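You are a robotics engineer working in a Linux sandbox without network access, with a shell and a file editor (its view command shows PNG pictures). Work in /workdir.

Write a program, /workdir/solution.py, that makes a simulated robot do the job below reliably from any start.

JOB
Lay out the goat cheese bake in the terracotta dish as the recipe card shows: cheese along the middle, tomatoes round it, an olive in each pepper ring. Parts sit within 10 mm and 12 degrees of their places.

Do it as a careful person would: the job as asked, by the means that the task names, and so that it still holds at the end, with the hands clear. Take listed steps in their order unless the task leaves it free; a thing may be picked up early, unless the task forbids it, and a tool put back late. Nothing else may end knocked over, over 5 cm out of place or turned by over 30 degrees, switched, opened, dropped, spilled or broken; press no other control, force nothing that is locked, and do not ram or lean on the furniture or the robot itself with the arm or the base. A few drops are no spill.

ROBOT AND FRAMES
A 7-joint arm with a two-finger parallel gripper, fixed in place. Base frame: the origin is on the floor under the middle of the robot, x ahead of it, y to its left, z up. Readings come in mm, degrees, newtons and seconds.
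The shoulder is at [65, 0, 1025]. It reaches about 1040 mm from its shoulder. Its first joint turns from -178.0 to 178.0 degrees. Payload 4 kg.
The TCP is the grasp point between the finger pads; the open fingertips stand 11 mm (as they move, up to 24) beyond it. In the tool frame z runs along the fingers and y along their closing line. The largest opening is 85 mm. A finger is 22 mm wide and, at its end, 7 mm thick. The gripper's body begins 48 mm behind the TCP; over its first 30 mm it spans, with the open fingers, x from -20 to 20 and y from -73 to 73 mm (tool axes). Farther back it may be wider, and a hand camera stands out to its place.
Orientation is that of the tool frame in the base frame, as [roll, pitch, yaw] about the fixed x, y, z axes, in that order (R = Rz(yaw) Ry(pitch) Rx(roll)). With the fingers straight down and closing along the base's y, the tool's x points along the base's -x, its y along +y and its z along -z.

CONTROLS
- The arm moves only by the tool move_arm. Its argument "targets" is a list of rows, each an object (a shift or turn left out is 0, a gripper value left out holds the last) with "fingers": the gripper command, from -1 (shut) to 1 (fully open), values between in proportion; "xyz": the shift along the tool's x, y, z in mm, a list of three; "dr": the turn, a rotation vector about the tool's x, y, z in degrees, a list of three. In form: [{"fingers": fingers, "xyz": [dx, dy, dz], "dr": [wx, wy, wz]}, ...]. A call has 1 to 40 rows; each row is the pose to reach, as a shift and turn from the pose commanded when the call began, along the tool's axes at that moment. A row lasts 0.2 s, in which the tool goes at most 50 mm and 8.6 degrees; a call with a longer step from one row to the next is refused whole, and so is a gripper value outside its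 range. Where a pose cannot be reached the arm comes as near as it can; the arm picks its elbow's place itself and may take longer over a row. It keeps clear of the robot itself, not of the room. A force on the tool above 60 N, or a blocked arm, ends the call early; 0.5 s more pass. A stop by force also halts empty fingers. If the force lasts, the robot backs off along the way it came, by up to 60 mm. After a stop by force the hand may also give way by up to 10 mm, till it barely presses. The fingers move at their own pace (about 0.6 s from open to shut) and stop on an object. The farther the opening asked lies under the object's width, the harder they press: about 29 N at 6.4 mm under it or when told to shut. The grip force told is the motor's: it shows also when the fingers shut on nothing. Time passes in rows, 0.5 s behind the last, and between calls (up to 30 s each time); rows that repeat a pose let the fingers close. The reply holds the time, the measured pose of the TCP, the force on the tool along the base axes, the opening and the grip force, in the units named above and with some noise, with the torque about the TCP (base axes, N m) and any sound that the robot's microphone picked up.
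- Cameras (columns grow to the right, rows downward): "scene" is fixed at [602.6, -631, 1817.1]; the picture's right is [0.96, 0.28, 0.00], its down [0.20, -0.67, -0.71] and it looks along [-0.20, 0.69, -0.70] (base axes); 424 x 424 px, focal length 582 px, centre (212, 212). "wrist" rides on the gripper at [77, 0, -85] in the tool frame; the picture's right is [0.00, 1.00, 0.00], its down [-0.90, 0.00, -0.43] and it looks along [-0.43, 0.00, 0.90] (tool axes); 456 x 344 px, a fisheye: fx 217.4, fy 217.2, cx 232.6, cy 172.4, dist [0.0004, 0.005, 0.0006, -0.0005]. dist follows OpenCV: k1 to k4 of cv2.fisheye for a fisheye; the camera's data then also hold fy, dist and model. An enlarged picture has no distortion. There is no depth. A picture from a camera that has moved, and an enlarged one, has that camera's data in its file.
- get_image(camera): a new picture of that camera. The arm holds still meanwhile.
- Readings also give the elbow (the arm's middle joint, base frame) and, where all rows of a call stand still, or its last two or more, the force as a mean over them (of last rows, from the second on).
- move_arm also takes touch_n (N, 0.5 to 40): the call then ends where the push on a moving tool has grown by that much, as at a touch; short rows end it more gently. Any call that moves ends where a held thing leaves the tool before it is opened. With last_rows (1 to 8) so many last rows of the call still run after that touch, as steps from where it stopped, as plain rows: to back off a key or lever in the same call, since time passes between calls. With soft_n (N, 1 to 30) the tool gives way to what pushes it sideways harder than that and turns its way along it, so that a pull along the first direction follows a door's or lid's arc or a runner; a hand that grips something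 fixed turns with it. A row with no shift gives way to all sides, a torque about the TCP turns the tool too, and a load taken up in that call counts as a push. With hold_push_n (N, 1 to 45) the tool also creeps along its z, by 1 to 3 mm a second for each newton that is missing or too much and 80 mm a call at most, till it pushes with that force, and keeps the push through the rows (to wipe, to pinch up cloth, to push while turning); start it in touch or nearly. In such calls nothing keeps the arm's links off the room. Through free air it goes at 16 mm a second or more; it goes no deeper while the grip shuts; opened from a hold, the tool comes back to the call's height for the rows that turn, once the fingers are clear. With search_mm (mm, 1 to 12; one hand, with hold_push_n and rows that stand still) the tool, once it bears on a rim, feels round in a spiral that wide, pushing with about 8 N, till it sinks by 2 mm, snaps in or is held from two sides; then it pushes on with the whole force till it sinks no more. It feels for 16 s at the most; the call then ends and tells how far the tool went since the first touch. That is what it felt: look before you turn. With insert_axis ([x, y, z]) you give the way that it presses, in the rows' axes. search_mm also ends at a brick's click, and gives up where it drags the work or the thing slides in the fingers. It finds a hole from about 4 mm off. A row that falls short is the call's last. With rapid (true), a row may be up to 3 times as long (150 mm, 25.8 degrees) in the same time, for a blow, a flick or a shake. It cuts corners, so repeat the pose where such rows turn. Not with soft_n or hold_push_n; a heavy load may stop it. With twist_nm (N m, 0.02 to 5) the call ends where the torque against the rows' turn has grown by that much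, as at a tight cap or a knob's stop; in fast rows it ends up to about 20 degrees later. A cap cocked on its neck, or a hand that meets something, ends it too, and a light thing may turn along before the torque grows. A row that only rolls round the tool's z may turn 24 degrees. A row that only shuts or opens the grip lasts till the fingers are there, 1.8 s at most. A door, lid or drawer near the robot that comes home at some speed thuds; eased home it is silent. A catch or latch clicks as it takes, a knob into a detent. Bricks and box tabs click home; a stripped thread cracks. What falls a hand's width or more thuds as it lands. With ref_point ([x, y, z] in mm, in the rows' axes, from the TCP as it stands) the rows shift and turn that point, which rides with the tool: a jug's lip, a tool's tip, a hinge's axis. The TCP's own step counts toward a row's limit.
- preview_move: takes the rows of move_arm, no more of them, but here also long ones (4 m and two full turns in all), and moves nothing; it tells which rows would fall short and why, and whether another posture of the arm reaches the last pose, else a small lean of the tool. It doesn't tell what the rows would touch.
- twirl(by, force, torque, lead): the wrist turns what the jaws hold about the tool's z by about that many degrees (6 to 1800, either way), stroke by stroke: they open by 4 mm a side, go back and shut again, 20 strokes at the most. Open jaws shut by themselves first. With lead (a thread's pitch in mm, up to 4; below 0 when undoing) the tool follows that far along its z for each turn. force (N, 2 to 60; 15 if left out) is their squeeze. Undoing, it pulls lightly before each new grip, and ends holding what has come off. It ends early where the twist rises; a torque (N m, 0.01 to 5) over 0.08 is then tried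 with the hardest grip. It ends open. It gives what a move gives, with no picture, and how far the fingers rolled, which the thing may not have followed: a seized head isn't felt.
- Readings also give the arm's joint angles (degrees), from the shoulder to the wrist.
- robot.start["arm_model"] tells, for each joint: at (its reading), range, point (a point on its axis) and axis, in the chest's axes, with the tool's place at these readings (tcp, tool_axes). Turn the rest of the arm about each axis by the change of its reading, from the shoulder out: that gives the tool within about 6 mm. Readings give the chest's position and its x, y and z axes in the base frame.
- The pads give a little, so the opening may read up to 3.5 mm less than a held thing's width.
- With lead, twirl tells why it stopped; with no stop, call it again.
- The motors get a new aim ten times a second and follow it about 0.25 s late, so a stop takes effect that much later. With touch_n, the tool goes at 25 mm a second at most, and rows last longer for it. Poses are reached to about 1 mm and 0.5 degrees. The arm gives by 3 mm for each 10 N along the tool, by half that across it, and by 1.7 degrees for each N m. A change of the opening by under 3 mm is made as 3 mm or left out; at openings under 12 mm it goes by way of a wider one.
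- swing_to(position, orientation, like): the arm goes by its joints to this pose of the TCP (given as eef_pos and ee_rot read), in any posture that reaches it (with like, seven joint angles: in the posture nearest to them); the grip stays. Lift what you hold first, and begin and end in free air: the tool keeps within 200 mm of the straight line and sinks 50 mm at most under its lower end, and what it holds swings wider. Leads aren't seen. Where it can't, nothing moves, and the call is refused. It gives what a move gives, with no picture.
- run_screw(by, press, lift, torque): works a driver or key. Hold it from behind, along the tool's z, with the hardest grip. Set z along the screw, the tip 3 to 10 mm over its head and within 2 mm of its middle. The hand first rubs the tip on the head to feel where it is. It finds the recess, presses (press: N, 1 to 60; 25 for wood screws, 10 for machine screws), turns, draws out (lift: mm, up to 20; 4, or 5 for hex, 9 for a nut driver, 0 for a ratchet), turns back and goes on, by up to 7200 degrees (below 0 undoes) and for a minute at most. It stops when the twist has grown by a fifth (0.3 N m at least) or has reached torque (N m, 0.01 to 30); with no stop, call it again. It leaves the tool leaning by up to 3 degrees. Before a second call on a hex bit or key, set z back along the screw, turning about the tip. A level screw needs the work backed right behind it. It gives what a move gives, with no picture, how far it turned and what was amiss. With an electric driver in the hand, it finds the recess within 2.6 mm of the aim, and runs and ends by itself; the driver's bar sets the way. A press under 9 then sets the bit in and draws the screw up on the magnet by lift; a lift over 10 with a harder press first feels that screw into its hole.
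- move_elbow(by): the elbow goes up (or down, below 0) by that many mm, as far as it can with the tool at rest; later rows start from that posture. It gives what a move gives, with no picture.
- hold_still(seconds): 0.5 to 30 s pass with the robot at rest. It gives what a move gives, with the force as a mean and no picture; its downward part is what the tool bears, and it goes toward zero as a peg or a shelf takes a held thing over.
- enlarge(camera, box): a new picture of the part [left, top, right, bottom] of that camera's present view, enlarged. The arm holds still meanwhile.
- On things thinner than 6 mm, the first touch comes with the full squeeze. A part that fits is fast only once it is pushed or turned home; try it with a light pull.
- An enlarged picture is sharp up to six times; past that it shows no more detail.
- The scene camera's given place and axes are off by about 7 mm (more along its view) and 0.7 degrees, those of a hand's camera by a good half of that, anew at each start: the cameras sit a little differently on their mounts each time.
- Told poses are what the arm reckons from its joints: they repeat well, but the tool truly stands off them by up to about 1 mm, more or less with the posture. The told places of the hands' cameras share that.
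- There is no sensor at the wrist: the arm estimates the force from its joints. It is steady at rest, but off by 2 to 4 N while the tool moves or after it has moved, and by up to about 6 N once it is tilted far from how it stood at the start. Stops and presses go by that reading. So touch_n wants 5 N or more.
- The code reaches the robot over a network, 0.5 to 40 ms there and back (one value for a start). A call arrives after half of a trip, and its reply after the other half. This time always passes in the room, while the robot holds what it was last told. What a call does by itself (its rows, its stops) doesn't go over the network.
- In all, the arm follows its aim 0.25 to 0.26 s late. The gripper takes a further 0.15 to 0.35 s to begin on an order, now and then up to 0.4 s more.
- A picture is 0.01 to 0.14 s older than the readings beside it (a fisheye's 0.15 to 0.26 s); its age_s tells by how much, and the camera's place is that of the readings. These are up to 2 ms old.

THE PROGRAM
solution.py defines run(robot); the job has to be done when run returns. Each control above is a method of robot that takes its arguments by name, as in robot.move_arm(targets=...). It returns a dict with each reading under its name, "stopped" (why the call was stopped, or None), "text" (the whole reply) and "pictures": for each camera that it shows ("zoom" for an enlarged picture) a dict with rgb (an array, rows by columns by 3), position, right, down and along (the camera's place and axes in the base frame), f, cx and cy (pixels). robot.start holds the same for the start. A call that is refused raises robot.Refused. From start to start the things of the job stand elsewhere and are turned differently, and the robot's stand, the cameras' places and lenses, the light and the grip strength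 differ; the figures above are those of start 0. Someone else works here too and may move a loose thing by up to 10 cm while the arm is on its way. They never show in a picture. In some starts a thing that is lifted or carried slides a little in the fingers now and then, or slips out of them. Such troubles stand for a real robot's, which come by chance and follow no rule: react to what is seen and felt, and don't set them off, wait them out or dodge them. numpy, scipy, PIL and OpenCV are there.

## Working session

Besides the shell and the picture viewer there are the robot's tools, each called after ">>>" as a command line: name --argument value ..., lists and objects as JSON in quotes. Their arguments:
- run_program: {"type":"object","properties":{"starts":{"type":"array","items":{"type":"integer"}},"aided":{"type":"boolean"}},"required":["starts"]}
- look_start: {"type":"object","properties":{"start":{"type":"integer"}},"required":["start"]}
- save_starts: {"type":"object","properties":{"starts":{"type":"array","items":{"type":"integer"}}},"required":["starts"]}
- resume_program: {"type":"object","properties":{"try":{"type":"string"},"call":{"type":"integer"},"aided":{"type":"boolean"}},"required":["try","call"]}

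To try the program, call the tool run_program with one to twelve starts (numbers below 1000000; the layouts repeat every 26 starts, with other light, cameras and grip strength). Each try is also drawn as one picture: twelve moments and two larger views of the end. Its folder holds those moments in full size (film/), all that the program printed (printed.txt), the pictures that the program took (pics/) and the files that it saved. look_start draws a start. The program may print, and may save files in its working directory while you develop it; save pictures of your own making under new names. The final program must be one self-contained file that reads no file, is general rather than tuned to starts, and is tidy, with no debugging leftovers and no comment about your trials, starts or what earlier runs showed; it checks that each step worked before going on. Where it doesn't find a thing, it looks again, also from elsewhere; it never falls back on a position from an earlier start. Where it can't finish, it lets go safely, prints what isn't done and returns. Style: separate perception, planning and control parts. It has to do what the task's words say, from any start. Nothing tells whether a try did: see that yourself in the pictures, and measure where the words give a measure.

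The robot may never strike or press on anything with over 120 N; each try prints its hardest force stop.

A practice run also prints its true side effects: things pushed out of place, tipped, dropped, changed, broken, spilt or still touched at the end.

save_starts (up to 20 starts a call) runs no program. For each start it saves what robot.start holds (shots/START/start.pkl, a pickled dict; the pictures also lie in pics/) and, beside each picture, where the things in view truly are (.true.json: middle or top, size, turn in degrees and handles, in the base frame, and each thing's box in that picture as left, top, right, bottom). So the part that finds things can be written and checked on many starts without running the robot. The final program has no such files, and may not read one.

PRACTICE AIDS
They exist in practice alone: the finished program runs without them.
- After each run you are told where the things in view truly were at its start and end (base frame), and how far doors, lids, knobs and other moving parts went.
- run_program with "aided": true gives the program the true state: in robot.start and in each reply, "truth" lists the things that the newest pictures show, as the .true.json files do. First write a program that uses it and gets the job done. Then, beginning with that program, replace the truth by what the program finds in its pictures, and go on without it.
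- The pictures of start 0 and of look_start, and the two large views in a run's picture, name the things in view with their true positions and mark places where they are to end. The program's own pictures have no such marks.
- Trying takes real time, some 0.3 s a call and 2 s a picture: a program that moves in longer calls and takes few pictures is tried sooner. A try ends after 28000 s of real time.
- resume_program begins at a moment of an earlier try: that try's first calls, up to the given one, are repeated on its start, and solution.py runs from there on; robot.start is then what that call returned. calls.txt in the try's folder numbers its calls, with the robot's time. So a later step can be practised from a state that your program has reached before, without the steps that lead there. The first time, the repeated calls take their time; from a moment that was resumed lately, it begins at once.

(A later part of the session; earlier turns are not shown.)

```bash
cd /workdir; wc -l src/*; cat src/a_head.py; cat src/d_planning.py
```

```text
  194 src/a_head.py
  295 src/b_perception.py
  358 src/c_fitting.py
  398 src/d_planning.py
  160 src/e_control.py
  532 src/f_job.py
 1937 total
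"""Lay out the goat cheese bake in the terracotta dish, as the recipe card shows.

Units are mm, degrees and newtons; positions are in the base frame unless noted.
The file has five parts: facts and geometry, perception, planning, control, the job.
"""
from contextlib import suppress
from dataclasses import dataclass, replace
from functools import cache, cached_property
from itertools import pairwise, product
from operator import attrgetter, itemgetter

import cv2
import numpy as np
from scipy import ndimage
from scipy.interpolate import CubicSpline
from scipy.signal import resample
from scipy.spatial.transform import Rotation

# ======================================================================================
# Facts and geometry
# ======================================================================================

CHEESE, TOMATO, RING, OLIVE = "cheese round", "tomato", "pepper ring", "olive"
SIZE = {CHEESE: (48.0, 48.0, 20.0), TOMATO: (61.7, 38.5, 33.0),
        RING: (41.0, 41.0, 10.0), OLIVE: (23.0, 17.6, 17.2)}
ROUND = (CHEESE, RING)

TABLE_Z = 740.0
TRAY_Z = TABLE_Z + 4
BOARD_Z = TABLE_Z + 12
SAUCE_Z = TABLE_Z + 11.3
CHEESE_TOP_Z = SAUCE_Z + SIZE[CHEESE][2]
RIM_Z = TABLE_Z + 43
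DISH_RADII = np.array([169.8, 110.7])
BOARD_SIZE = np.array([270.0, 240.0])
CARD_WIDTH, CARD_LENGTH, CARD_SLOPE = 432.0, 305.0, np.radians(60)

SHOULDER = np.array([65.0, 0.0, 1025.0])
UP = np.array([0.0, 0.0, 1.0])


def wrap(angle, period=360.0):
    return (angle + period / 2) % period - period / 2


def heading(angle):
    return np.array([np.cos(np.radians(angle)), np.sin(np.radians(angle)), 0.0])


def bearing(vector):
    return np.degrees(np.arctan2(vector[1], vector[0]))


def unit(vectors):
    return vectors / (np.linalg.norm(vectors, axis=-1, keepdims=True) + 1e-12)


def turn(rotation_vector):
    return Rotation.from_rotvec(rotation_vector, degrees=True).as_matrix()


def turn_vector(matrix):
    return Rotation.from_matrix(matrix).as_rotvec(degrees=True)


def yawed_and_rolled(yaw, roll):
    return turn(UP * yaw) @ turn([roll, 0, 0])


def tilt_to(direction):
    """The shortest turn that takes the vertical to this direction, as a rotation vector."""
    axis = np.cross(UP, direction)
    return unit(axis) * np.degrees(np.arctan2(np.linalg.norm(axis), direction[2]))


def spacing(a, b):
    """Distance between two points as seen from above."""
    return float(np.hypot(a[0] - b[0], a[1] - b[1]))


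def grid(*axes):
    return np.stack(np.meshgrid(*axes, indexing="ij"), -1).reshape(-1, len(axes))


@dataclass(frozen=True, eq=False)
class Frame:
    """A position with three axes (the columns of `axes`)."""
    origin: np.ndarray
    axes: np.ndarray

    @staticmethod
    def level(x, y, z, yaw):
        return Frame(np.array([x, y, z], float), turn(UP * yaw))

    @property
    def yaw(self):
        return bearing(self.axes[:, 0])

    @property
    def tilt(self):
        return np.degrees(np.arccos(min(1.0, abs(self.axes[2, 2]))))

    def outer(self, points):
        return np.asarray(points, float) @ self.axes.T + self.origin

    def inner(self, points):
        return (np.asarray(points, float) - self.origin) @ self.axes

    def shifted(self, shift):
        return Frame(self.origin + shift, self.axes)

    def inverse(self):
        return Frame(-self.origin @ self.axes, self.axes.T)

    def __matmul__(self, other):
        return Frame(self.outer(other.origin), self.axes @ other.axes)


@dataclass(frozen=True, eq=False)
class Part:
    """A piece of food. Its frame lies in its middle, x towards a tomato's wide end."""
    kind: str
    frame: Frame
    score: float = 0.0

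    @staticmethod
    def lying(kind, underside, axes):
        return Part(kind, Frame(underside - UP * Part(kind, Frame(0 * UP, axes)).foot, axes))

    @property
    def centre(self):
        return self.frame.origin

    @property
    def foot(self):
        """The height of its lowest point."""
        half, rise = np.array(SIZE[self.kind]) / 2, self.frame.axes[2]
        if self.kind in ROUND:
            return self.centre[2] - half[0] * np.hypot(*rise[:2]) - half[2] * abs(rise[2])
        return self.centre[2] - np.linalg.norm(half * rise)

    @property
    def underside(self):
        return np.r_[self.centre[:2], self.foot]

    @property
    def on_edge(self):
        return self.kind in ROUND and self.frame.tilt > 50

    @property
    def roll(self):
        """How far it is turned about its long axis."""
        return np.degrees(np.arctan2(self.frame.axes[2, 1], self.frame.axes[2, 2]))

    @property
    def rolled_over(self):
        return self.kind not in ROUND and abs(self.roll) > 30

    def upright(self):
        """The part as it would lie if it had not rolled."""
        return replace(self, frame=Frame.level(*self.centre, self.frame.yaw))


def fingertip(opening):
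    """How far the fingertips stand beyond the TCP."""
    return np.sqrt(57.1 ** 2 - (opening / 2 - 4.9) ** 2) - 32.5


def finger_thickness(behind_tip):
    return np.interp(behind_tip, [5, 7, 9, 14, 20, 35, 50], [7, 10.5, 12, 13.3, 14, 20, 32])


def card_distance(card, points):
    """Distance to the recipe card and its stand. The card's frame lies in the middle of
    its foot, x pointing to its back."""
    back, across, up = np.moveaxis(card.inner(points), -1, 0)
    return np.maximum.reduce([np.abs(across) - CARD_WIDTH / 2,
                              up * np.cos(CARD_SLOPE) - back * np.sin(CARD_SLOPE),
                              up - CARD_LENGTH * np.sin(CARD_SLOPE)])


def board_distance(board, points):
    """Distance from the cutting board's outline as seen from above, below 0 inside."""
    beyond = np.abs(board.inner(points)[..., :2]) - BOARD_SIZE / 2
    return np.linalg.norm(np.maximum(beyond, 0), axis=-1) + np.minimum(beyond.max(-1), 0)


def rim_distance(dish, points):
    """Distance from the dish's outline as seen from above, below 0 inside."""
    scaled = dish.inner(points)[..., :2] / DISH_RADII + 1e-9
    size = np.linalg.norm(scaled, axis=-1)
    return (size - 1) * size / np.linalg.norm(scaled / DISH_RADII, axis=-1)


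# ======================================================================================
# Planning
# ======================================================================================

@dataclass(frozen=True)
class Place:
    """Where the recipe wants a part, in the dish's frame, and the place that it lies on."""
    kind: str
    x: float
    y: float
    yaw: float = 0.0
    on: "Place" = None

    @property
    def frame(self):
        floor = CHEESE_TOP_Z if self.on else SAUCE_Z
        return Frame.level(self.x, self.y, floor - TABLE_Z + SIZE[self.kind][2] / 2, self.yaw)

    @property
    def stack(self):
        """This place and those under it."""
        return [self] + (self.on.stack if self.on else [])

    def error(self, frame):
        """How far a part with this frame in the dish is off: in mm and in degrees."""
        twist = 0 if self.kind in ROUND else wrap(frame.yaw - self.yaw, 180)
        return np.linalg.norm(frame.origin - self.frame.origin), max(abs(twist), frame.tilt)

    def __str__(self):
        return f"{self.kind} at ({self.x:.0f}, {self.y:.0f}) in the dish"


def recipe():
    """The card's steps in their order: cheese, tomatoes on either side, rings, olives."""
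    cheeses = [Place(CHEESE, x, 0) for x in (-60, 0, 60)]
    tomatoes = [Place(TOMATO, x, side * y, side * yaw) for side in (1, -1)
                for x, y, yaw in ((-74, 51, 16.5), (74, 51, -16.5), (0, 61, 0))]
    rings = [Place(RING, cheese.x, 0, on=cheese) for cheese in cheeses]
    olives = [Place(OLIVE, ring.x, 0, on=ring) for ring in rings]
    return cheeses + tomatoes + rings + olives


class Trouble(Exception):
    """A step did not work out."""


UPPER_ARM, FOREARM, WRIST_BACK = 420.8, 314.3, 309.5
LEAST_STRETCH, MOST_STRETCH = 280.0, 722.0
MOST_TWIST, MOST_TILT, LEAST_BEND = 138.0, 58.0, 6.0
WIDE_OPEN = 85.0
APPROACH = 55.0
CARRY_Z = RIM_Z + 20
VIEW_DISTANCE = {CHEESE: 240.0, TOMATO: 240.0, RING: 240.0, OLIVE: 175.0}
BERTH = {CHEESE: 2.0, RING: 0.0}  # extra room that the fingers leave beside a round part
FINGERS_DOWN = np.diag([1.0, -1.0, -1.0])


def pointing(yaw, lean):
    """Tool axes: fingers down at this yaw, then leaned by this rotation vector."""
    return turn(lean) @ turn(UP * yaw) @ FINGERS_DOWN


def yaw_and_lean(axes):
    lean = tilt_to(-axes[:, 2])
    return bearing(turn(-lean) @ axes[:, 0]), lean


def wrist(tool):
    """The wrist as seen from the shoulder."""
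    return tool.outer([0, 0, -WRIST_BACK]) - SHOULDER


def twist(tool):
    """About how far the last joint is turned for this pose."""
    return wrap(yaw_and_lean(tool.axes)[0] - bearing(wrist(tool)))


def reach_margin(tool):
    stretch = np.linalg.norm(wrist(tool))
    return min(stretch - LEAST_STRETCH, MOST_STRETCH - stretch)


def wrist_bend(tool):
    """How far the hand hangs down from the line of the forearm, with the elbow up.
    Below 0 the wrist would flip over."""
    stretch = np.linalg.norm(wrist(tool))
    cosine = (FOREARM ** 2 + stretch ** 2 - UPPER_ARM ** 2) / (2 * FOREARM * stretch)
    forearm = np.arccos(np.clip(cosine, -1, 1)) - np.arcsin(wrist(tool)[2] / stretch)
    hand = np.arctan2(-tool.axes[2, 2], tool.axes[:, 2] @ heading(bearing(wrist(tool))))
    return np.degrees(hand - forearm)


def comfortable(tool):
    return (abs(twist(tool)) < MOST_TWIST and wrist_bend(tool) > LEAST_BEND
            and tool.axes[2, 2] < -np.cos(np.radians(MOST_TILT)))


def backed(tool, distance):
    return tool.shifted(-distance * tool.axes[:, 2])


@cache
def hand_points(opening):
    """Points on the fingers, the gripper's body, the camera and the wrist, in the tool frame."""
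    tip = fingertip(opening)
    fingers = [(x, side * (opening / 2 + share * finger_thickness(behind)), tip - behind)
               for behind, x, side, share in grid([0, 2.5, 5, 7, 9, 14, 20, 27, 35, 50],
                                                  [-11, -5.5, 0, 5.5, 11], [-1, 1], [0, 1])]
    return np.r_[fingers, grid([-20, 20], np.linspace(-73, 73, 7), [-48, -78]),
                 grid([55, 110], [-30, 0, 30], [-65, -160]),
                 50 * SPOKES[::4] - 180 * UP, 55 * SPOKES[::4] - WRIST_BACK * UP]


@dataclass(frozen=True, eq=False)
class Surroundings:
    """What the hand has to keep clear of. `loose` parts are known only roughly; `shunned`
    are tool poses in which a grip has failed."""
    card: Frame
    dish: Frame = None
    board: Frame = None
    placed: tuple = ()
    loose: tuple = ()
    shunned: tuple = ()

    def card_room(self, tool):
        return card_distance(self.card, tool.outer(hand_points(WIDE_OPEN))).min()

    def room(self, points):
        """The least distance of these points from anything. Heights are known well, so
        room above a flat top counts fourfold. The hand may not straddle the dish's wall."""
        def above(level):
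            return 4 * (points[:, 2] - level)

        rim = rim_distance(self.dish, points)
        wall = np.interp(points[:, 2], [SAUCE_Z, RIM_Z], [-10, -5]) - rim
        beside_wall = np.minimum(wall, above(SAUCE_Z)) if np.median(rim) < -4 else rim
        gaps = [above(TABLE_Z), card_distance(self.card, points) - 12,
                np.maximum(beside_wall, points[:, 2] - RIM_Z)]
        if self.board:
            gaps.append(np.maximum(board_distance(self.board, points) - 1, above(BOARD_Z)))
        for part in self.placed + self.loose:
            local, half = part.frame.inner(points), np.array(SIZE[part.kind]) / 2
            if part in self.loose:
                half = np.array([half[0], half[0], half[2] + 4])
            if part.kind in ROUND:
                gap = np.maximum(np.hypot(*local.T[:2]) - half[0] - BERTH[part.kind],
                                 4 * (local[:, 2] - half[2]))
            else:
                radii = np.linalg.norm(local / half, 2.3, axis=1)
                gap = np.linalg.norm(local, axis=1) * (1 - 1 / radii)
            gaps.append(np.maximum(gap, -2) if part in self.loose else gap)
        return np.min(gaps)

    def failures(self, tool):
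        """How often a grip much like this one has failed."""
        return sum(np.linalg.norm(tool.origin - other.origin) < 4
                   and abs(tool.axes[:, 1] @ other.axes[:, 1]) > 0.95 for other in self.shunned)


@dataclass(frozen=True, eq=False)
class Grip:
    """A way to hold a part: the tool's frame in the part's frame, and the width held."""
    tool: Frame
    width: float
    cost: float


@dataclass(frozen=True, eq=False)
class Transfer:
    """A plan for one part: where and how wide the hand takes it and where it lets go."""
    part: Part = None
    grip: Grip = None
    pick: Frame = None
    put: Frame = None
    opening: float = 0.0
    cost: float = np.inf

    @property
    def result(self):
        return Part(self.part.kind, self.put @ self.grip.tool.inverse())

    @property
    def is_nudge(self):
        move = self.pick.inverse() @ self.put
        return (np.linalg.norm(move.origin) < 14 and np.linalg.norm(turn_vector(move.axes)) < 35
                and not self.part.rolled_over)


# The choices for a grip, each with its cost: the closing line's angle to the part's long
# axis, the fingertips' height above its underside, and its place across the pads.
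HOLDS = {CHEESE: ({90: 0}, {5: 0, 9: 1, 13: 3}, {0: 0}),
         RING: ({90: 0}, {2: 0, 4: 1.5, 6: 4}, {0: 0}),
         TOMATO: ({90: 0, 270: 0}, {7: 0.5, 9: 0, 11: 1.5}, {0: 0}),
         OLIVE: ({90: 0, 270: 0}, {5.5: 0}, {0: 0, -5: 1.5, 5: 1.5})}
# By how much the closing line may slope on an oblong part, each with its cost.
ROLLS = {TOMATO: {0: 0, -10: 1, 10: 1, -20: 8, 20: 8},
         OLIVE: {0: 0, -10: 5, 10: 5, -20: 10, 20: 10}}
# Grips that free an olive from a tight spot, but may turn it.
SKEW_ANGLES = {angle: abs(angle % 180 - 90) / 15 for angle in range(0, 360, 15)}
# By how much the fingers may stand wider than a part as they come down, each with its cost.
GAPS = {kind: {16: 0, 8: 1.5} for kind in SIZE} | {TOMATO: {16: 0, 8: 1.5, 4: 6}}
RELEASE_GAP = 2.0
LEAST_ROOM = -4.0
DETOUR_COST = 6.0


@cache
def cross_grips(kind, skew=False):
    """The ways to hold a part across its middle."""
    length, breadth, height = SIZE[kind]
    angles, heights, sides = HOLDS[kind]
    angles = SKEW_ANGLES if skew and kind == OLIVE else angles
    rolls, pitches = ROLLS.get(kind, {0: 0}), range(-32, 33, 8)
    least_depth, firm_depth = (3.5, 7.5) if kind == TOMATO else (-2.5, 2.0)
    found = []
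    for angle, tips, aside, roll, pitch in product(angles, heights, sides, rolls, pitches):
        axes = turn(UP * (angle + 90)) @ FINGERS_DOWN @ turn([roll, 0, 0]) @ turn([0, pitch, 0])
        beyond_middle = (height / 2 - tips - 11 * abs(axes[2, 0])) / abs(axes[2, 2])
        if beyond_middle < least_depth:
            continue
        width = np.linalg.norm(heading(angle) * [length, breadth, 0])
        if kind not in ROUND:
            width *= np.sqrt(1 - (min(0, beyond_middle) / (height / 2)) ** 2)
        cost = angles[angle] + heights[tips] + sides[aside]
        cost += rolls[roll] + abs(pitch) / 8 + max(0, firm_depth - beyond_middle)
        tool = Frame(axes @ [aside, 0, beyond_middle - fingertip(width)], axes)
        found.append(Grip(tool, width, cost))
    return found


def edge_grips(kind):
    """The ways to hold a round part that stands on its edge: across its whole width."""
    width = SIZE[kind][0]
    turns = [FINGERS_DOWN @ turn([0, pitch, 0]) for pitch in (70, -70, 90, -90, 50, -50)]
    return [Grip(Frame(axes @ [0, 0, 10 - fingertip(width)], axes), width, 0) for axes in turns]


def end_grips(kind):
    """The ways to hold an oblong part by its ends, so that leaning the hand rolls it."""
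    length, beyond_middle = SIZE[kind][0], 6 if kind == TOMATO else 1
    tools = [Frame(0 * UP, pointing(yaw, 0 * UP) @ turn([0, pitch, 0]))
             for yaw, pitch in grid([90, 270], range(-56, 57, 8))]
    return [Grip(backed(tool, fingertip(length) - beyond_middle), length, 3 + tool.tilt / 30)
            for tool in tools]


def parking_grips(part):
    """All ways to get hold of a part, also those too inexact to lay it in its place."""
    if part.on_edge:
        return edge_grips(part.kind)
    grips = cross_grips(part.kind, skew=True) + (end_grips(TOMATO) if part.kind == TOMATO else [])
    return as_rolled(part, grips)


def as_rolled(part, grips):
    """Grips meant for an upright part, fitted to one that may have rolled over."""
    back = Frame(0 * UP, turn([-part.roll if part.rolled_over else 0, 0, 0]))
    return [replace(grip, tool=back @ grip.tool) for grip in grips]


def best_pose(kind, frame, grip, gap, around):
    """The cost and the best tool pose for this grip on a part in this frame, with the
    fingers opening by a gap."""
    hand = np.r_[hand_points(grip.width), hand_points(grip.width + gap)]
    best = np.inf, None
    for yaw in range(0, 360, 15) if kind in ROUND else [0]:
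        tool = frame @ Frame.level(0, 0, 0, yaw) @ grip.tool
        raised = tool.shifted(UP * (CARRY_Z - TABLE_Z))
        margin = min(reach_margin(pose) for pose in (tool, raised, backed(tool, APPROACH)))
        if margin < 0 or not comfortable(tool):
            continue
        cost = (twist(tool) / 110) ** 2 + tool.tilt / 20 + max(0, 20 - margin) / 20
        cost += 8 * around.failures(tool)
        if cost < best[0]:
            room = around.room(tool.outer(hand))
            cost += max(0, 6 - room) ** 2 / 3 if room > LEAST_ROOM else np.inf
            best = min(best, (cost, tool), key=itemgetter(0))
    return best


def plan_transfer(part, grips, goals, around):
    """The best way to take a part to one of the goals: pairs of a frame and a cost.
    The plan's cost is infinite if there is no way."""
    plan = Transfer()
    for grip in sorted(grips, key=attrgetter("cost")):
        for gap, extra in GAPS[part.kind].items():
            if grip.cost + extra >= plan.cost:
                break
            pick_cost, pick = best_pose(part.kind, part.frame, grip, gap, around)
            for goal, goal_cost in goals:
                cost = grip.cost + extra + pick_cost + goal_cost
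                if cost < plan.cost:
                    put_cost, put = best_pose(part.kind, goal, grip, RELEASE_GAP, around)
                    if cost + put_cost < plan.cost:
                        plan = Transfer(part, grip, pick, put, grip.width + gap, cost + put_cost)
    return plan


def plan_placing(part, goals, around):
    """The best way to take a part straight to its place."""
    return plan_transfer(part, cross_grips(part.kind), goals, around)


def resting_frames(part, spots, roll=0.0):
    """The frames in which a part may be let go on these spots, an oblong one with this roll.
    One that stands on its edge is let go at a slant, from which it falls flat."""
    if part.on_edge:
        turns = [turn(45 * heading(side)) for side in range(0, 360, 45)]
    elif part.kind in ROUND:
        turns = [np.eye(3)]
    else:
        turns = [yawed_and_rolled(yaw, roll) for yaw in range(0, 360, 45)]
    return [Part.lying(part.kind, spot, axes).frame for spot in spots for axes in turns]


def plan_righting(part, spots, around):
    """The best way to lay a part that has rolled over on one of these free spots, rolled
    back as far as the hand can lean."""
    rests = sorted({max(0, abs(part.roll) - back) for back in (88, 76, 64, 48)})
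    stops = [(stop, rest / 4) for rest in rests
             for stop in resting_frames(part, spots, np.copysign(rest, part.roll))]
    return plan_transfer(part, as_rolled(part, end_grips(part.kind)), stops, around)


def plan_parking(part, spots, around):
    """The best way to lay a part on one of these free spots, if possible the right way up."""
    plan = plan_righting(part, spots, around) if part.rolled_over else Transfer()
    if plan.cost < np.inf:
        return plan
    stops = [(stop, 0) for stop in resting_frames(part, spots[:4], part.roll * part.rolled_over)]
    return plan_transfer(part, parking_grips(part), stops, around)


def plan_detour(part, spots, goals, around):
    """The best way to lay a part on one of these free spots, so turned that it can be
    taken anew from there to a goal. The plan's cost covers both legs."""
    stops = [(stop, DETOUR_COST + plan_placing(Part(part.kind, stop), goals, around).cost)
             for stop in resting_frames(part, spots[:4])]
    return plan_transfer(part, parking_grips(part), sorted(stops, key=itemgetter(1)), around)


def plan_view(seat, eye, target, around, turned=0, leaned=0, baseline=0):
    """Tool poses that put the camera, which sits at `seat` on the tool, at `eye` and a
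    baseline to the side of it, with the target in view. The tool is twisted and leaned
    outward about as asked; a place out of reach is drawn in."""
    outward = heading(bearing(eye - SHOULDER))
    inward = outward * np.sign(450 - spacing(eye, SHOULDER))
    options = grid(np.arange(0, 400, 20), np.arange(-120, 121, 20), np.arange(-18, 25, 6), [1, -1])
    costs = np.abs(options[:, :3] - [0, turned, leaned]) @ [1 / 2, 1 / 15, 1 / 4]
    for pull, yaw, lean, side in options[np.argsort(costs, kind="stable")]:
        axes = pointing(bearing(outward) + yaw, np.cross(outward, UP) * lean)
        first = Frame(eye + pull * inward - axes @ seat.origin, axes)
        poses = first, first.shifted(side * baseline * axes[:, 1])
        sights = [unit((tool @ seat).inner(target)) for tool in poses]
        if (all(reach_margin(tool) > 0 and abs(twist(tool)) < MOST_TWIST for tool in poses)
                and all(-0.5 < sight[1] < 0.1 and sight[2] > 0.8 for sight in sights)
                and all(tool.outer(hand_points(WIDE_OPEN))[:, 2].min() > CARRY_Z for tool in poses)
                and all(around.card_room(tool) > 30 for tool in poses)):
            return poses
    raise Trouble("no place to look from")


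def straight_path(start, goal, step, turn_step=6.0):
    """Poses on the straight line from start to goal, a step apart at most."""
    move = start.inverse() @ goal
    rotation = turn_vector(move.axes)
    count = int(max(np.linalg.norm(move.origin) / step, np.linalg.norm(rotation) / turn_step)) + 1
    return [start @ Frame(share * move.origin, turn(share * rotation))
            for share in np.arange(1, count + 1) / count]


def plan_path(start, start_twist, goal, around, step):
    """Poses from start to goal, a step apart at most. The way bends where a straight one
    would leave the arm's reach or come near the card."""
    (yaw, lean), (goal_yaw, goal_lean) = yaw_and_lean(start.axes), yaw_and_lean(goal.axes)
    swing = (bearing(wrist(goal)) + twist(goal)) - (bearing(wrist(start)) + start_twist)
    swing += wrap(goal_yaw - yaw - swing)
    distance = np.linalg.norm(goal.origin - start.origin)
    angle = abs(swing) + np.linalg.norm(goal_lean - lean)
    count = int(1.3 * max(distance / step, angle / 7.5)) + 1
    shares = np.arange(1, count + 1) / count
    shares -= 0.2 * np.sin(2 * np.pi * shares) / (2 * np.pi)

    def path(bend):
        for share in shares:
            point = start.origin + share * (goal.origin - start.origin)
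            pull = np.clip(450 - spacing(point, SHOULDER), -distance / 4, distance / 4)
            point = point + heading(bearing(point - SHOULDER)) * pull * bend * np.sin(np.pi * share)
            yield Frame(point, pointing(yaw + share * swing, lean + share * (goal_lean - lean)))

    def shortfall(poses):
        return max(max(0, -5 - reach_margin(pose), 25 - around.card_room(pose)) for pose in poses)

    poses = min((list(path(bend)) for bend in (0, 0.25, 0.5, 0.75, 1)), key=shortfall)
    legs = pairwise([start, *poses])
    return [pose for leg in legs for pose in straight_path(*leg, 1.15 * step, 8)]
```

```bash
cd /workdir; cat src/f_job.py
```

```text
# ======================================================================================
# The job
# ======================================================================================

class Cook:
    """Finds the things, then fills the recipe's places one by one, checking each."""
    FAINT_FIT, SURE_FIT = 0.35, 0.45
    GOOD, FAIR, TOLERABLE = (6.5, 7.5), (8.0, 9.0), (10.0, 12.0)  # mm and degrees off a place
    TRIES, ROLLING_TRIES = 24, 12
    AWKWARD = {CHEESE: 16, TOMATO: 28, RING: 16, OLIVE: 16}  # costs that call for a second grip
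    OLIVE_TWIST = 3.0  # an olive is a little skew, and turns back by this as it is handled
    # For each turn of the hand, where the camera stands over the dish to see its rim.
    RIM_VIEWS = {-100: (40, 70, 300), -40: (60, -80, 380), 0: (10, 0, 240),
                 40: (60, 80, 380), 100: (40, -70, 300)}

    def __init__(self, robot):
        self.robot, self.arm = robot, Arm(robot)
        self.camera = Camera(self.arm)
        self.card = self.dish = self.board = self.wood = None
        self.loose = {kind: [] for kind in SIZE}  # parts still to take, as roughly seen
        self.placed = {}  # for each filled place, its part in the dish's frame
        self.vacated = []  # parts as they lay flat before they were taken
        self.shunned = []  # tool poses in which a grip failed
        self.setbacks = []  # points where loose parts gave trouble
        self.restless = {OLIVE}  # kinds that may have rolled over; tomatoes only after a mishap
        self.surveys = 0
        self.places = recipe()
        self.tries = dict.fromkeys(self.places, 0)

    def lying_at(self, place):
        return replace(self.placed[place], frame=self.dish @ self.placed[place].frame)

    def note(self, place, part):
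        self.placed[place] = replace(part, frame=self.dish.inverse() @ part.frame)

    def around(self, loose=(), without=()):
        """The surroundings, leaving out the parts at some places."""
        placed = tuple(self.lying_at(place) for place in self.placed if place not in without)
        return Surroundings(self.card, self.dish, self.board,
                            placed, tuple(loose), tuple(self.shunned))

    def pile(self, place):
        """The filled ones of this place and those on it, in the order to empty them in."""
        pile = [other for other in self.places if other in self.placed and place in other.stack]
        return sorted(pile, key=lambda other: other.kind == CHEESE)

    def in_dish(self, point):
        return rim_distance(self.dish, point) < 0

    def go(self, pose, opening=WIDE_OPEN):
        """Take the empty hand to a pose."""
        self.arm.rise(min(pose.origin[2], CARRY_Z + 50))
        self.arm.aimed_opening = opening
        self.arm.travel(pose, self.around())

    def go_to_view(self, eye, target, **how):
        """Take the camera to a viewpoint. Returns the pose for a second view beside it."""
        first, second = plan_view(self.camera.seat, eye, target, self.around(), **how)
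        with suppress(Trouble):  # a view is of use even if the arm stops short
            self.go(first)
        return second

    def overview(self, spot):
        spot = spot * [1, 1, 0] + TABLE_Z * UP
        self.go_to_view(spot + 450 * UP, spot, leaned=20)
        return self.camera.look()

    def find(self, views, kind, centre, reach):
        """Parts of a kind that are not yet in their places."""
        taken = [part.centre for part in self.around().placed if part.kind == kind]
        found = find_parts(views, kind, centre, reach, self.card, self.wood, self.dish)
        return [part for part in found
                if all(spacing(part.centre, other) > 0.6 * SIZE[kind][1] + 8 for other in taken)]

    def remember(self, part, score):
        """Put a part on the list of loose ones; the highest score is taken first."""
        self.forget(part)
        self.loose[part.kind].append(replace(part, score=score))

    def forget(self, part):
        self.loose[part.kind] = [other for other in self.loose[part.kind]
                                 if spacing(other.centre, part.centre) > SIZE[part.kind][1] * 0.8]

    # ---- getting the bearings ----

    def prepare(self):
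        self.search_card()
        self.arm.rise(1075)
        self.search_dish()
        self.calibrate()
        self.survey()

    def search_card(self):
        reply = self.robot.start
        for _ in range(3):
            self.card = find_card(View.of(reply["pictures"]["scene"]))
            if self.card:
                return
            reply = self.robot.get_image(camera="scene")
        raise Trouble("the recipe card was not found")

    def search_dish(self):
        """Look for the dish in front of the card, then farther afield."""
        for back, across in ((-250, 0), (-280, 150), (-280, -150), (-380, 0),
                             (-250, 350), (-250, -350)):
            spot = self.card.outer([back, across, 0])
            view = self.overview(spot)
            self.wood = wood_tone(view, self.card) if self.wood is None else self.wood
            dish = find_dish(view, spot, self.card, self.wood)
            if dish:
                return self.set_dish(dish)
        raise Trouble("the dish was not found")

    def set_dish(self, dish):
        """Of the dish's two ends, +x stays the same one: at first the right or far one."""
        wanted = self.dish.yaw if self.dish else self.card.yaw - 55
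        self.dish = Frame.level(*dish.origin, wanted + wrap(dish.yaw - wanted, 180))

    def calibrate(self):
        """Look at the dish's rim from all round, to learn how the camera truly sits."""
        for _ in range(3):
            middle, views = self.dish.origin + (RIM_Z - TABLE_Z) * UP, []
            for turned, eye in self.RIM_VIEWS.items():
                offset = turn(UP * (bearing(middle - SHOULDER) + turned)) @ eye
                self.go_to_view(middle + offset, middle, turned=turned)
                views.append(self.camera.zoom(middle, 200))
            mount, dish, support = measure_mount(views, self.dish)
            if support > self.SURE_FIT:
                self.camera.mount = self.camera.mount @ mount
                return self.set_dish(dish)
            self.search_dish()
        raise Trouble("the dish's rim could not be measured")

    def survey(self):
        """Look over the table for the board and the parts, each time from other places."""
        middle = self.card.inner(self.dish.origin)[1]
        back, shift = ((-250, 0), (-380, -100), (-130, 100))[self.surveys % 3]
        self.surveys += 1
        views = [self.overview(self.card.outer([back, middle + across + shift, 0]))
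                 for across in (330, 0, -220, -440)]
        board = find_board(views, self.dish.origin, self.card, self.wood)
        self.board = measure_board(views, board) if board else self.board
        self.loose = {kind: self.find(views, kind, self.dish.origin, 760) for kind in SIZE}

    # ---- looking closely ----

    def levels(self, part):
        """The heights of the surfaces that a part may rest on where it is."""
        if self.in_dish(part.centre):
            return [SAUCE_Z, CHEESE_TOP_Z]
        floor = TRAY_Z if part.kind == TOMATO else TABLE_Z
        if self.board is None:
            return [floor, BOARD_Z]
        edge = board_distance(self.board, part.centre)
        if edge < -6:
            return [BOARD_Z]
        return [floor, BOARD_Z] if edge < SIZE[part.kind][0] / 2 + 8 else [floor]

    def measure(self, views, guess, place=None):
        """Fit a part. One that is near its place lies level there."""
        if place:
            home = Part(place.kind, self.dish @ place.frame)
            level = replace(guess, frame=Frame.level(*guess.centre[:2], home.centre[2], 0))
            part = measure_part(views, level, [home.foot], [0])
            if part.score > self.SURE_FIT and spacing(part.centre, home.centre) < 10:
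                return part
        low, high = (SAUCE_Z, RIM_Z) if self.in_dish(guess.centre) else (TABLE_Z, BOARD_Z + 6)
        rises = np.arange(low - 3, high + 4, 3) + SIZE[guess.kind][2] / 2 - guess.centre[2]
        return measure_part(views, guess, self.levels(guess), rises)

    def spot(self, view, guess):
        """Find a loose part again in a new view; it may have been moved."""
        near = self.find([view], guess.kind, guess.centre, 150)
        if not near:
            raise Trouble(f"no {guess.kind} lies where one was seen")
        return likeliest(near, guess.centre)

    def inspect(self, guess, attempt, place=None):
        """Measure the part at a place or the loose one near a guess, at each attempt from
        other sides. Returns it and its loose neighbours."""
        distance, radius = VIEW_DISTANCE[guess.kind], SIZE[guess.kind][0] / 2 + 25
        for _ in range(3):
            aside = self.go_to_view(guess.centre + distance * UP, guess.centre,
                                    turned=(0, 70, -70)[attempt % 3], baseline=0.42 * distance)
            wide = self.camera.look()
            before, guess = guess, guess if place else self.spot(wide, guess)
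            if spacing(guess.centre, before.centre) < 15:
                break
        views = [self.camera.zoom(guess.centre, radius)]
        self.go(aside)
        views.append(self.camera.zoom(guess.centre, radius))
        part = self.measure(views, guess, place)
        if part.kind in self.restless and place is None:
            part = measure_roll(views, part)
        if part.score < (self.SURE_FIT if attempt < 3 else self.FAINT_FIT):
            raise Trouble(f"the {guess.kind} could not be made out")
        neighbours = [other for kind in SIZE for other in self.find([wide], kind, part.centre, 130)
                      if other.score > SURE_LIKENESS[kind] and apart(part, other)]
        return part, neighbours

    def setbacks_with(self, part):
        return sum(spacing(point, part.centre) < 25 for point in self.setbacks)

    def credible(self, part):
        return part.score > SURE_LIKENESS[part.kind] and self.setbacks_with(part) < 4

    def is_stray(self, part):
        return self.credible(part) and self.in_dish(part.centre)

    def locate(self, kind):
        """Measure a loose part of this kind: a stray in the dish if there is one, else the
        likeliest, sparing those that gave trouble."""
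        if not any(map(self.credible, self.loose[kind])):
            self.survey()
            self.check_dish()
        if not self.loose[kind]:
            raise Trouble(f"no {kind} was found")
        guess = max(self.loose[kind], key=lambda part: (
            self.is_stray(part), self.credible(part), part.score - self.setbacks_with(part) / 2))
        self.forget(guess)
        try:
            # From the side, something tall may look like a part: see it from high above first.
            doubtful = guess.score < SURE_LIKENESS[kind] + 0.08 and not self.in_dish(guess.centre)
            seen = self.spot(self.overview(guess.centre), guess) if doubtful else guess
            part, neighbours = self.inspect(seen, self.setbacks_with(guess))
        except Trouble:
            self.setbacks.append(guess.centre)
            raise
        self.forget(part)
        return part, neighbours

    def verify(self, place):
        """Measure the part at a place from near by. If it is not there, it counts as loose."""
        known = self.lying_at(place)
        for attempt in range(2):
            with suppress(Trouble):
                part, neighbours = self.inspect(known, attempt, place)
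                self.note(place, part)
                return part, neighbours
        del self.placed[place]
        self.remember(known, 2)
        raise Trouble(f"the {place} is not there")

    def view_dish(self):
        """Measure the dish again, wherever it now stands. Returns a view of all of it and
        two closer ones of its inside."""
        for _ in range(3):
            middle = self.dish.origin + 30 * UP
            aside = self.go_to_view(middle + 270 * UP, middle, leaned=6, baseline=100)
            whole = self.camera.zoom(middle, 200)
            dish, support = measure_dish([whole], self.dish)
            shift = spacing(dish.origin, self.dish.origin)
            if support > self.SURE_FIT and shift < 10:
                if shift > 1.5 or abs(wrap(dish.yaw - self.dish.yaw)) > 1:
                    self.set_dish(dish)
                first = self.camera.zoom(middle, 120)
                self.go(aside)
                return [whole, first, self.camera.zoom(middle, 120)]
            self.search_dish()
        raise Trouble("the dish could not be made out")

    def follow_up(self, views, place):
        """The part at a place as these views of the whole dish show it. The score 0 means
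        that they do not show it well, which calls for a closer look."""
        known = self.lying_at(place)
        part = recheck_part(views, known)
        seen = part.score > self.FAINT_FIT
        unmoved = seen and spacing(part.centre, known.centre) < 2.5
        if place.kind == OLIVE:  # too small to be measured from here
            return known if unmoved else replace(known, score=0)
        if place.kind == CHEESE and len(self.pile(place)) > 1:
            return rested(part, [SAUCE_Z]) if seen else known  # its ring hides most of it
        if unmoved and 0 < 0.8 * known.score < part.score:
            return rested(part, self.levels(part))
        part = self.measure(views, known, place)
        return part if part.score > self.FAINT_FIT else replace(known, score=0)

    def check_dish(self):
        """Check every part that was put in the dish, and look for strays."""
        views = self.view_dish()
        for place in self.placed:
            self.note(place, self.follow_up(views[1:], place))
        for kind in SIZE:
            for part in self.find(views, kind, self.dish.origin, 180):
                if self.in_dish(part.centre):
                    self.remember(part, 1.5 if part.score > SURE_LIKENESS[kind] else part.score)

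    # ---- moving a part ----

    def goals(self, place):
        """The frames in which a part fills this place, each with a cost."""
        frame = self.dish @ place.frame
        if place.kind == OLIVE:  # the fingers do not fit into the ring, so it is let go just above
            over_ring = (self.lying_at(place.on).centre - frame.origin) * [1, 1, 0]
            return [(frame.shifted(over_ring) @ Frame.level(0, 0, drop, yaw + self.OLIVE_TWIST),
                     drop / 2) for drop in (0, 3, 5.7, 8, 11) for yaw in (0, 180)]
        if place.kind == TOMATO:  # a little farther out, a finger has room beside the cheese
            outward = frame.axes[:, 1] * np.sign(place.y)
            return [(frame.shifted(outward * shift) @ Frame.level(0, 0, 0, yaw),
                     shift / 3 + yaw / 6) for yaw in (0, 180) for shift in (0, 1.5, 3)]
        return [(frame, 0)]

    def loose_beside(self, part):
        return [other for parts in self.loose.values() for other in parts if apart(part, other)]

    def free_spots(self, part):
        """Points where a part lay flat before, the nearest first. The tray is for tomatoes."""
        spots = [other.underside for other in self.vacated
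                 if part.kind == TOMATO or other.kind != TOMATO]
        spots = [spot for spot in spots if rim_distance(self.dish, spot) > 40
                 and all(spacing(spot, other.centre) > 60 for other in self.loose_beside(part))
                 and (self.board is None or abs(board_distance(self.board, spot)) > 25)]
        may_stay = part.kind == TOMATO or part.on_edge or part.rolled_over
        if may_stay and not self.in_dish(part.centre):
            spots.append(part.underside)
        return sorted(spots, key=lambda spot: spacing(spot, part.centre))

    def pick(self, plan):
        arm, part = self.arm, plan.part
        hover = backed(plan.pick, APPROACH)
        self.go(hover.shifted(UP * max(0, CARRY_Z + 25 - hover.origin[2])), plan.opening)
        arm.slide(hover)
        again = recheck_part([self.camera.zoom(part.centre, SIZE[part.kind][0] / 2 + 22)], part)
        if again.score < 0.3 or spacing(again.centre, part.centre) > 3.5:
            raise Trouble(f"the {part.kind} has moved")
        if arm.feel_to(plan.pick, 5) > 2.5 or not arm.grip(part.kind, plan.grip.width):
            self.shunned.append(plan.pick)
            raise Trouble(f"the fingers did not get hold of the {part.kind}")

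    def carry(self, plan, goal):
        """Lift the held part and bring it above a pose."""
        arm = self.arm

        def above(pose):
            foot = Part(plan.part.kind, pose @ plan.grip.tool.inverse()).foot
            return pose.shifted(UP * max(8, CARRY_Z - foot))

        start = arm.pose
        if arm.slide(start.shifted(UP * 8), 4) or arm.slide(above(start), 20) or not arm.holding:
            raise Trouble(f"the {plan.part.kind} slipped out")
        arm.travel(above(goal), self.around(), step=30)
        if not arm.holding:
            raise Trouble(f"the {plan.part.kind} slipped out")

    def set_down(self, plan, goal):
        if self.arm.feel_to(goal.shifted(UP * 0.3), 4) > 14 and self.arm.holding:
            raise Trouble(f"something is in the way of the {plan.part.kind}")
        self.arm.release()

    def transfer(self, plan):
        self.pick(plan)
        if plan.is_nudge:
            self.arm.slide(self.arm.pose.shifted(UP * 1.5))
            self.arm.feel_to(plan.put.shifted(UP * 1.5), 2)
        else:
            self.carry(plan, plan.put)
            if self.in_dish(plan.put.origin) and not dish_stands(self.camera.look(), self.dish):
                raise Trouble("the dish has moved")
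        self.set_down(plan, plan.put)

    def recover(self, plan):
        """After a setback: lay a part that is still held back where it was and free the
        hand. Returns the part as it should now lie, roughly."""
        arm, part = self.arm, plan.part
        if arm.holding and spacing(arm.pose.origin, plan.pick.origin) > 5:
            with suppress(Trouble):
                self.carry(plan, plan.pick)
        if arm.holding:
            arm.feel_to(arm.pose.shifted(UP * (plan.pick.origin[2] - arm.pose.origin[2])), 4)
        under_hand = arm.pose.outer(plan.grip.tool.inverse().origin)
        arm.release()
        if spacing(under_hand, part.centre) < 40:
            return part
        return replace(part, frame=Frame.level(*under_hand[:2], part.centre[2], 0))

    def lose(self, part, place):
        """Note where a part was left that did not get where it should."""
        home = place and (self.dish @ place.frame).origin
        if part.kind == TOMATO:
            self.restless.add(TOMATO)
        if place and part.kind != TOMATO and spacing(part.centre, home) < 22:
            roughly = Frame.level(*part.centre[:2], home[2], part.frame.yaw)
            self.note(place, Part(part.kind, roughly))
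        else:
            self.remember(part, 1.5)
            self.setbacks.append(part.centre)

    def carry_out(self, plan, place):
        """Move a part to or from a place, or a stray out of the dish if the place is None."""
        self.placed.pop(place, None)
        if plan.part.frame.tilt < LEVEL and not self.in_dish(plan.part.centre):
            self.vacated.append(plan.part)
        try:
            self.transfer(plan)
        except Trouble:
            self.lose(self.recover(plan), place)
            raise
        if self.in_dish(plan.result.centre):
            self.note(place, plan.result)
        else:
            self.remember(plan.result, 2)

    def park(self, part, neighbours, place=None):
        """Lay a part from the dish, or one that has fallen over, flat on the table."""
        loose = neighbours + [other for other in self.loose_beside(part) if self.credible(other)
                              and all(apart(other, neighbour) for neighbour in neighbours)]
        plan = plan_parking(part, self.free_spots(part), self.around(loose, [place]))
        if plan.cost == np.inf:
            self.lose(part, place)
            raise Trouble(f"no room to lay the {part.kind} aside")
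        self.carry_out(plan, place)

    def clear(self, place):
        """Empty a place and those on it, to be filled again in their order."""
        for other in self.pile(place):
            self.park(*self.verify(other), other)

    def obstacle(self, part, neighbours, own):
        """The place that is easiest to clear so that the fingers can get at a part, or None."""
        def parking_cost(thing, loose, without):
            around = self.around(loose, [own, *without])
            return plan_parking(thing, self.free_spots(thing), around).cost

        easiest, least = None, np.inf
        for place in self.placed:
            pile = self.pile(place)
            if place == own or np.linalg.norm(self.lying_at(place).centre - part.centre) > 70:
                continue
            effort = 8 * len(pile) + parking_cost(part, neighbours, pile)
            if effort < least:
                effort += parking_cost(self.lying_at(pile[0]), [part, *neighbours], pile[:1])
            if effort < least:
                easiest, least = place, effort
        return easiest

    def bring(self, part, neighbours, place):
        """Take a part to its place; where that is awkward, to a better spot for a new grip."""
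        if part.rolled_over and self.tries[place] > self.ROLLING_TRIES:
            part = part.upright()
        if part.on_edge or part.rolled_over:
            return self.park(part, neighbours, place)
        goals, around = self.goals(place), self.around(neighbours, [place])
        plan = plan_placing(part, goals, around)
        if plan.cost > self.AWKWARD[part.kind]:
            detour = plan_detour(part, self.free_spots(part), goals, around)
            plan = detour if detour.cost < plan.cost else plan
        if plan.cost < np.inf:
            return self.carry_out(plan, place)
        if place not in self.placed:
            self.lose(part, place)
        obstacle = self.obstacle(part, neighbours, place)
        if obstacle is None:
            raise Trouble(f"no room or reach to move the {part.kind}")
        self.clear(obstacle)

    def fill(self, place):
        """Take the next step towards having a part lie well in this place."""
        if place in self.placed:
            part, neighbours = self.verify(place)
            if self.settled(place):
                return
        strays = [kind for kind in SIZE
                  if kind != place.kind and any(map(self.is_stray, self.loose[kind]))]
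        if any(other != place for other in self.pile(place)):
            self.clear(place)
        elif place in self.placed:
            self.bring(part, neighbours, place)
        elif strays:
            self.park(*self.locate(strays[0]))
        else:
            self.bring(*self.locate(place.kind), place)
        self.check_dish()

    # ---- the whole job ----

    def within(self, place, limits):
        part = self.placed.get(place)
        return bool(part and part.score > 0 and np.all(np.less(place.error(part.frame), limits)))

    def settled(self, place):
        """A part is set right readily while nothing is in the way, else only if need be."""
        later = self.places[self.places.index(place) + 1:]
        free = place.kind != OLIVE and not any(other in self.placed for other in later)
        return self.within(place, self.GOOD if free and self.tries[place] < 4 else self.FAIR)

    def next_place(self):
        for place in self.places:
            ready = place.on is None or place.on in self.placed
            if ready and not self.settled(place) and self.tries[place] < self.TRIES:
                return place
        return None

    def look_again(self, place):
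        """After a setback: look for the missing part on the table, now and then in its very
        place, where it may have fallen, and see what has become of the dish."""
        if place not in self.placed and self.tries[place] % 2 == 0:
            self.survey()
        if place not in self.placed and self.tries[place] % 5 == 0:
            self.note(place, Part(place.kind, self.dish @ place.frame))
        self.check_dish()

    def work(self):
        self.prepare()
        while place := self.next_place():
            self.tries[place] += 1
            try:
                self.fill(place)
            except Trouble as trouble:
                print(f"Trying again: {trouble}.")
                with suppress(Trouble):
                    self.look_again(place)

    def withdraw(self):
        """Leave the hand empty and well above the table."""
        if self.arm.holding:
            self.arm.feel_to(self.arm.pose.shifted(UP * (BOARD_Z - self.arm.pose.origin[2])), 4)
            self.arm.release()
        self.arm.rise(CARRY_Z + 100)

    def undone(self):
        return [place for place in self.places if not self.within(place, self.TOLERABLE)]


def run(robot):
    cook = Cook(robot)
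    try:
        cook.work()
    except (Trouble, robot.Refused) as trouble:
        print(f"Stopped: {trouble}.")
    cook.withdraw()
    undone = cook.undone()
    print("Not done: " + "; ".join(map(str, undone)) if undone else "The bake is laid out.")
```

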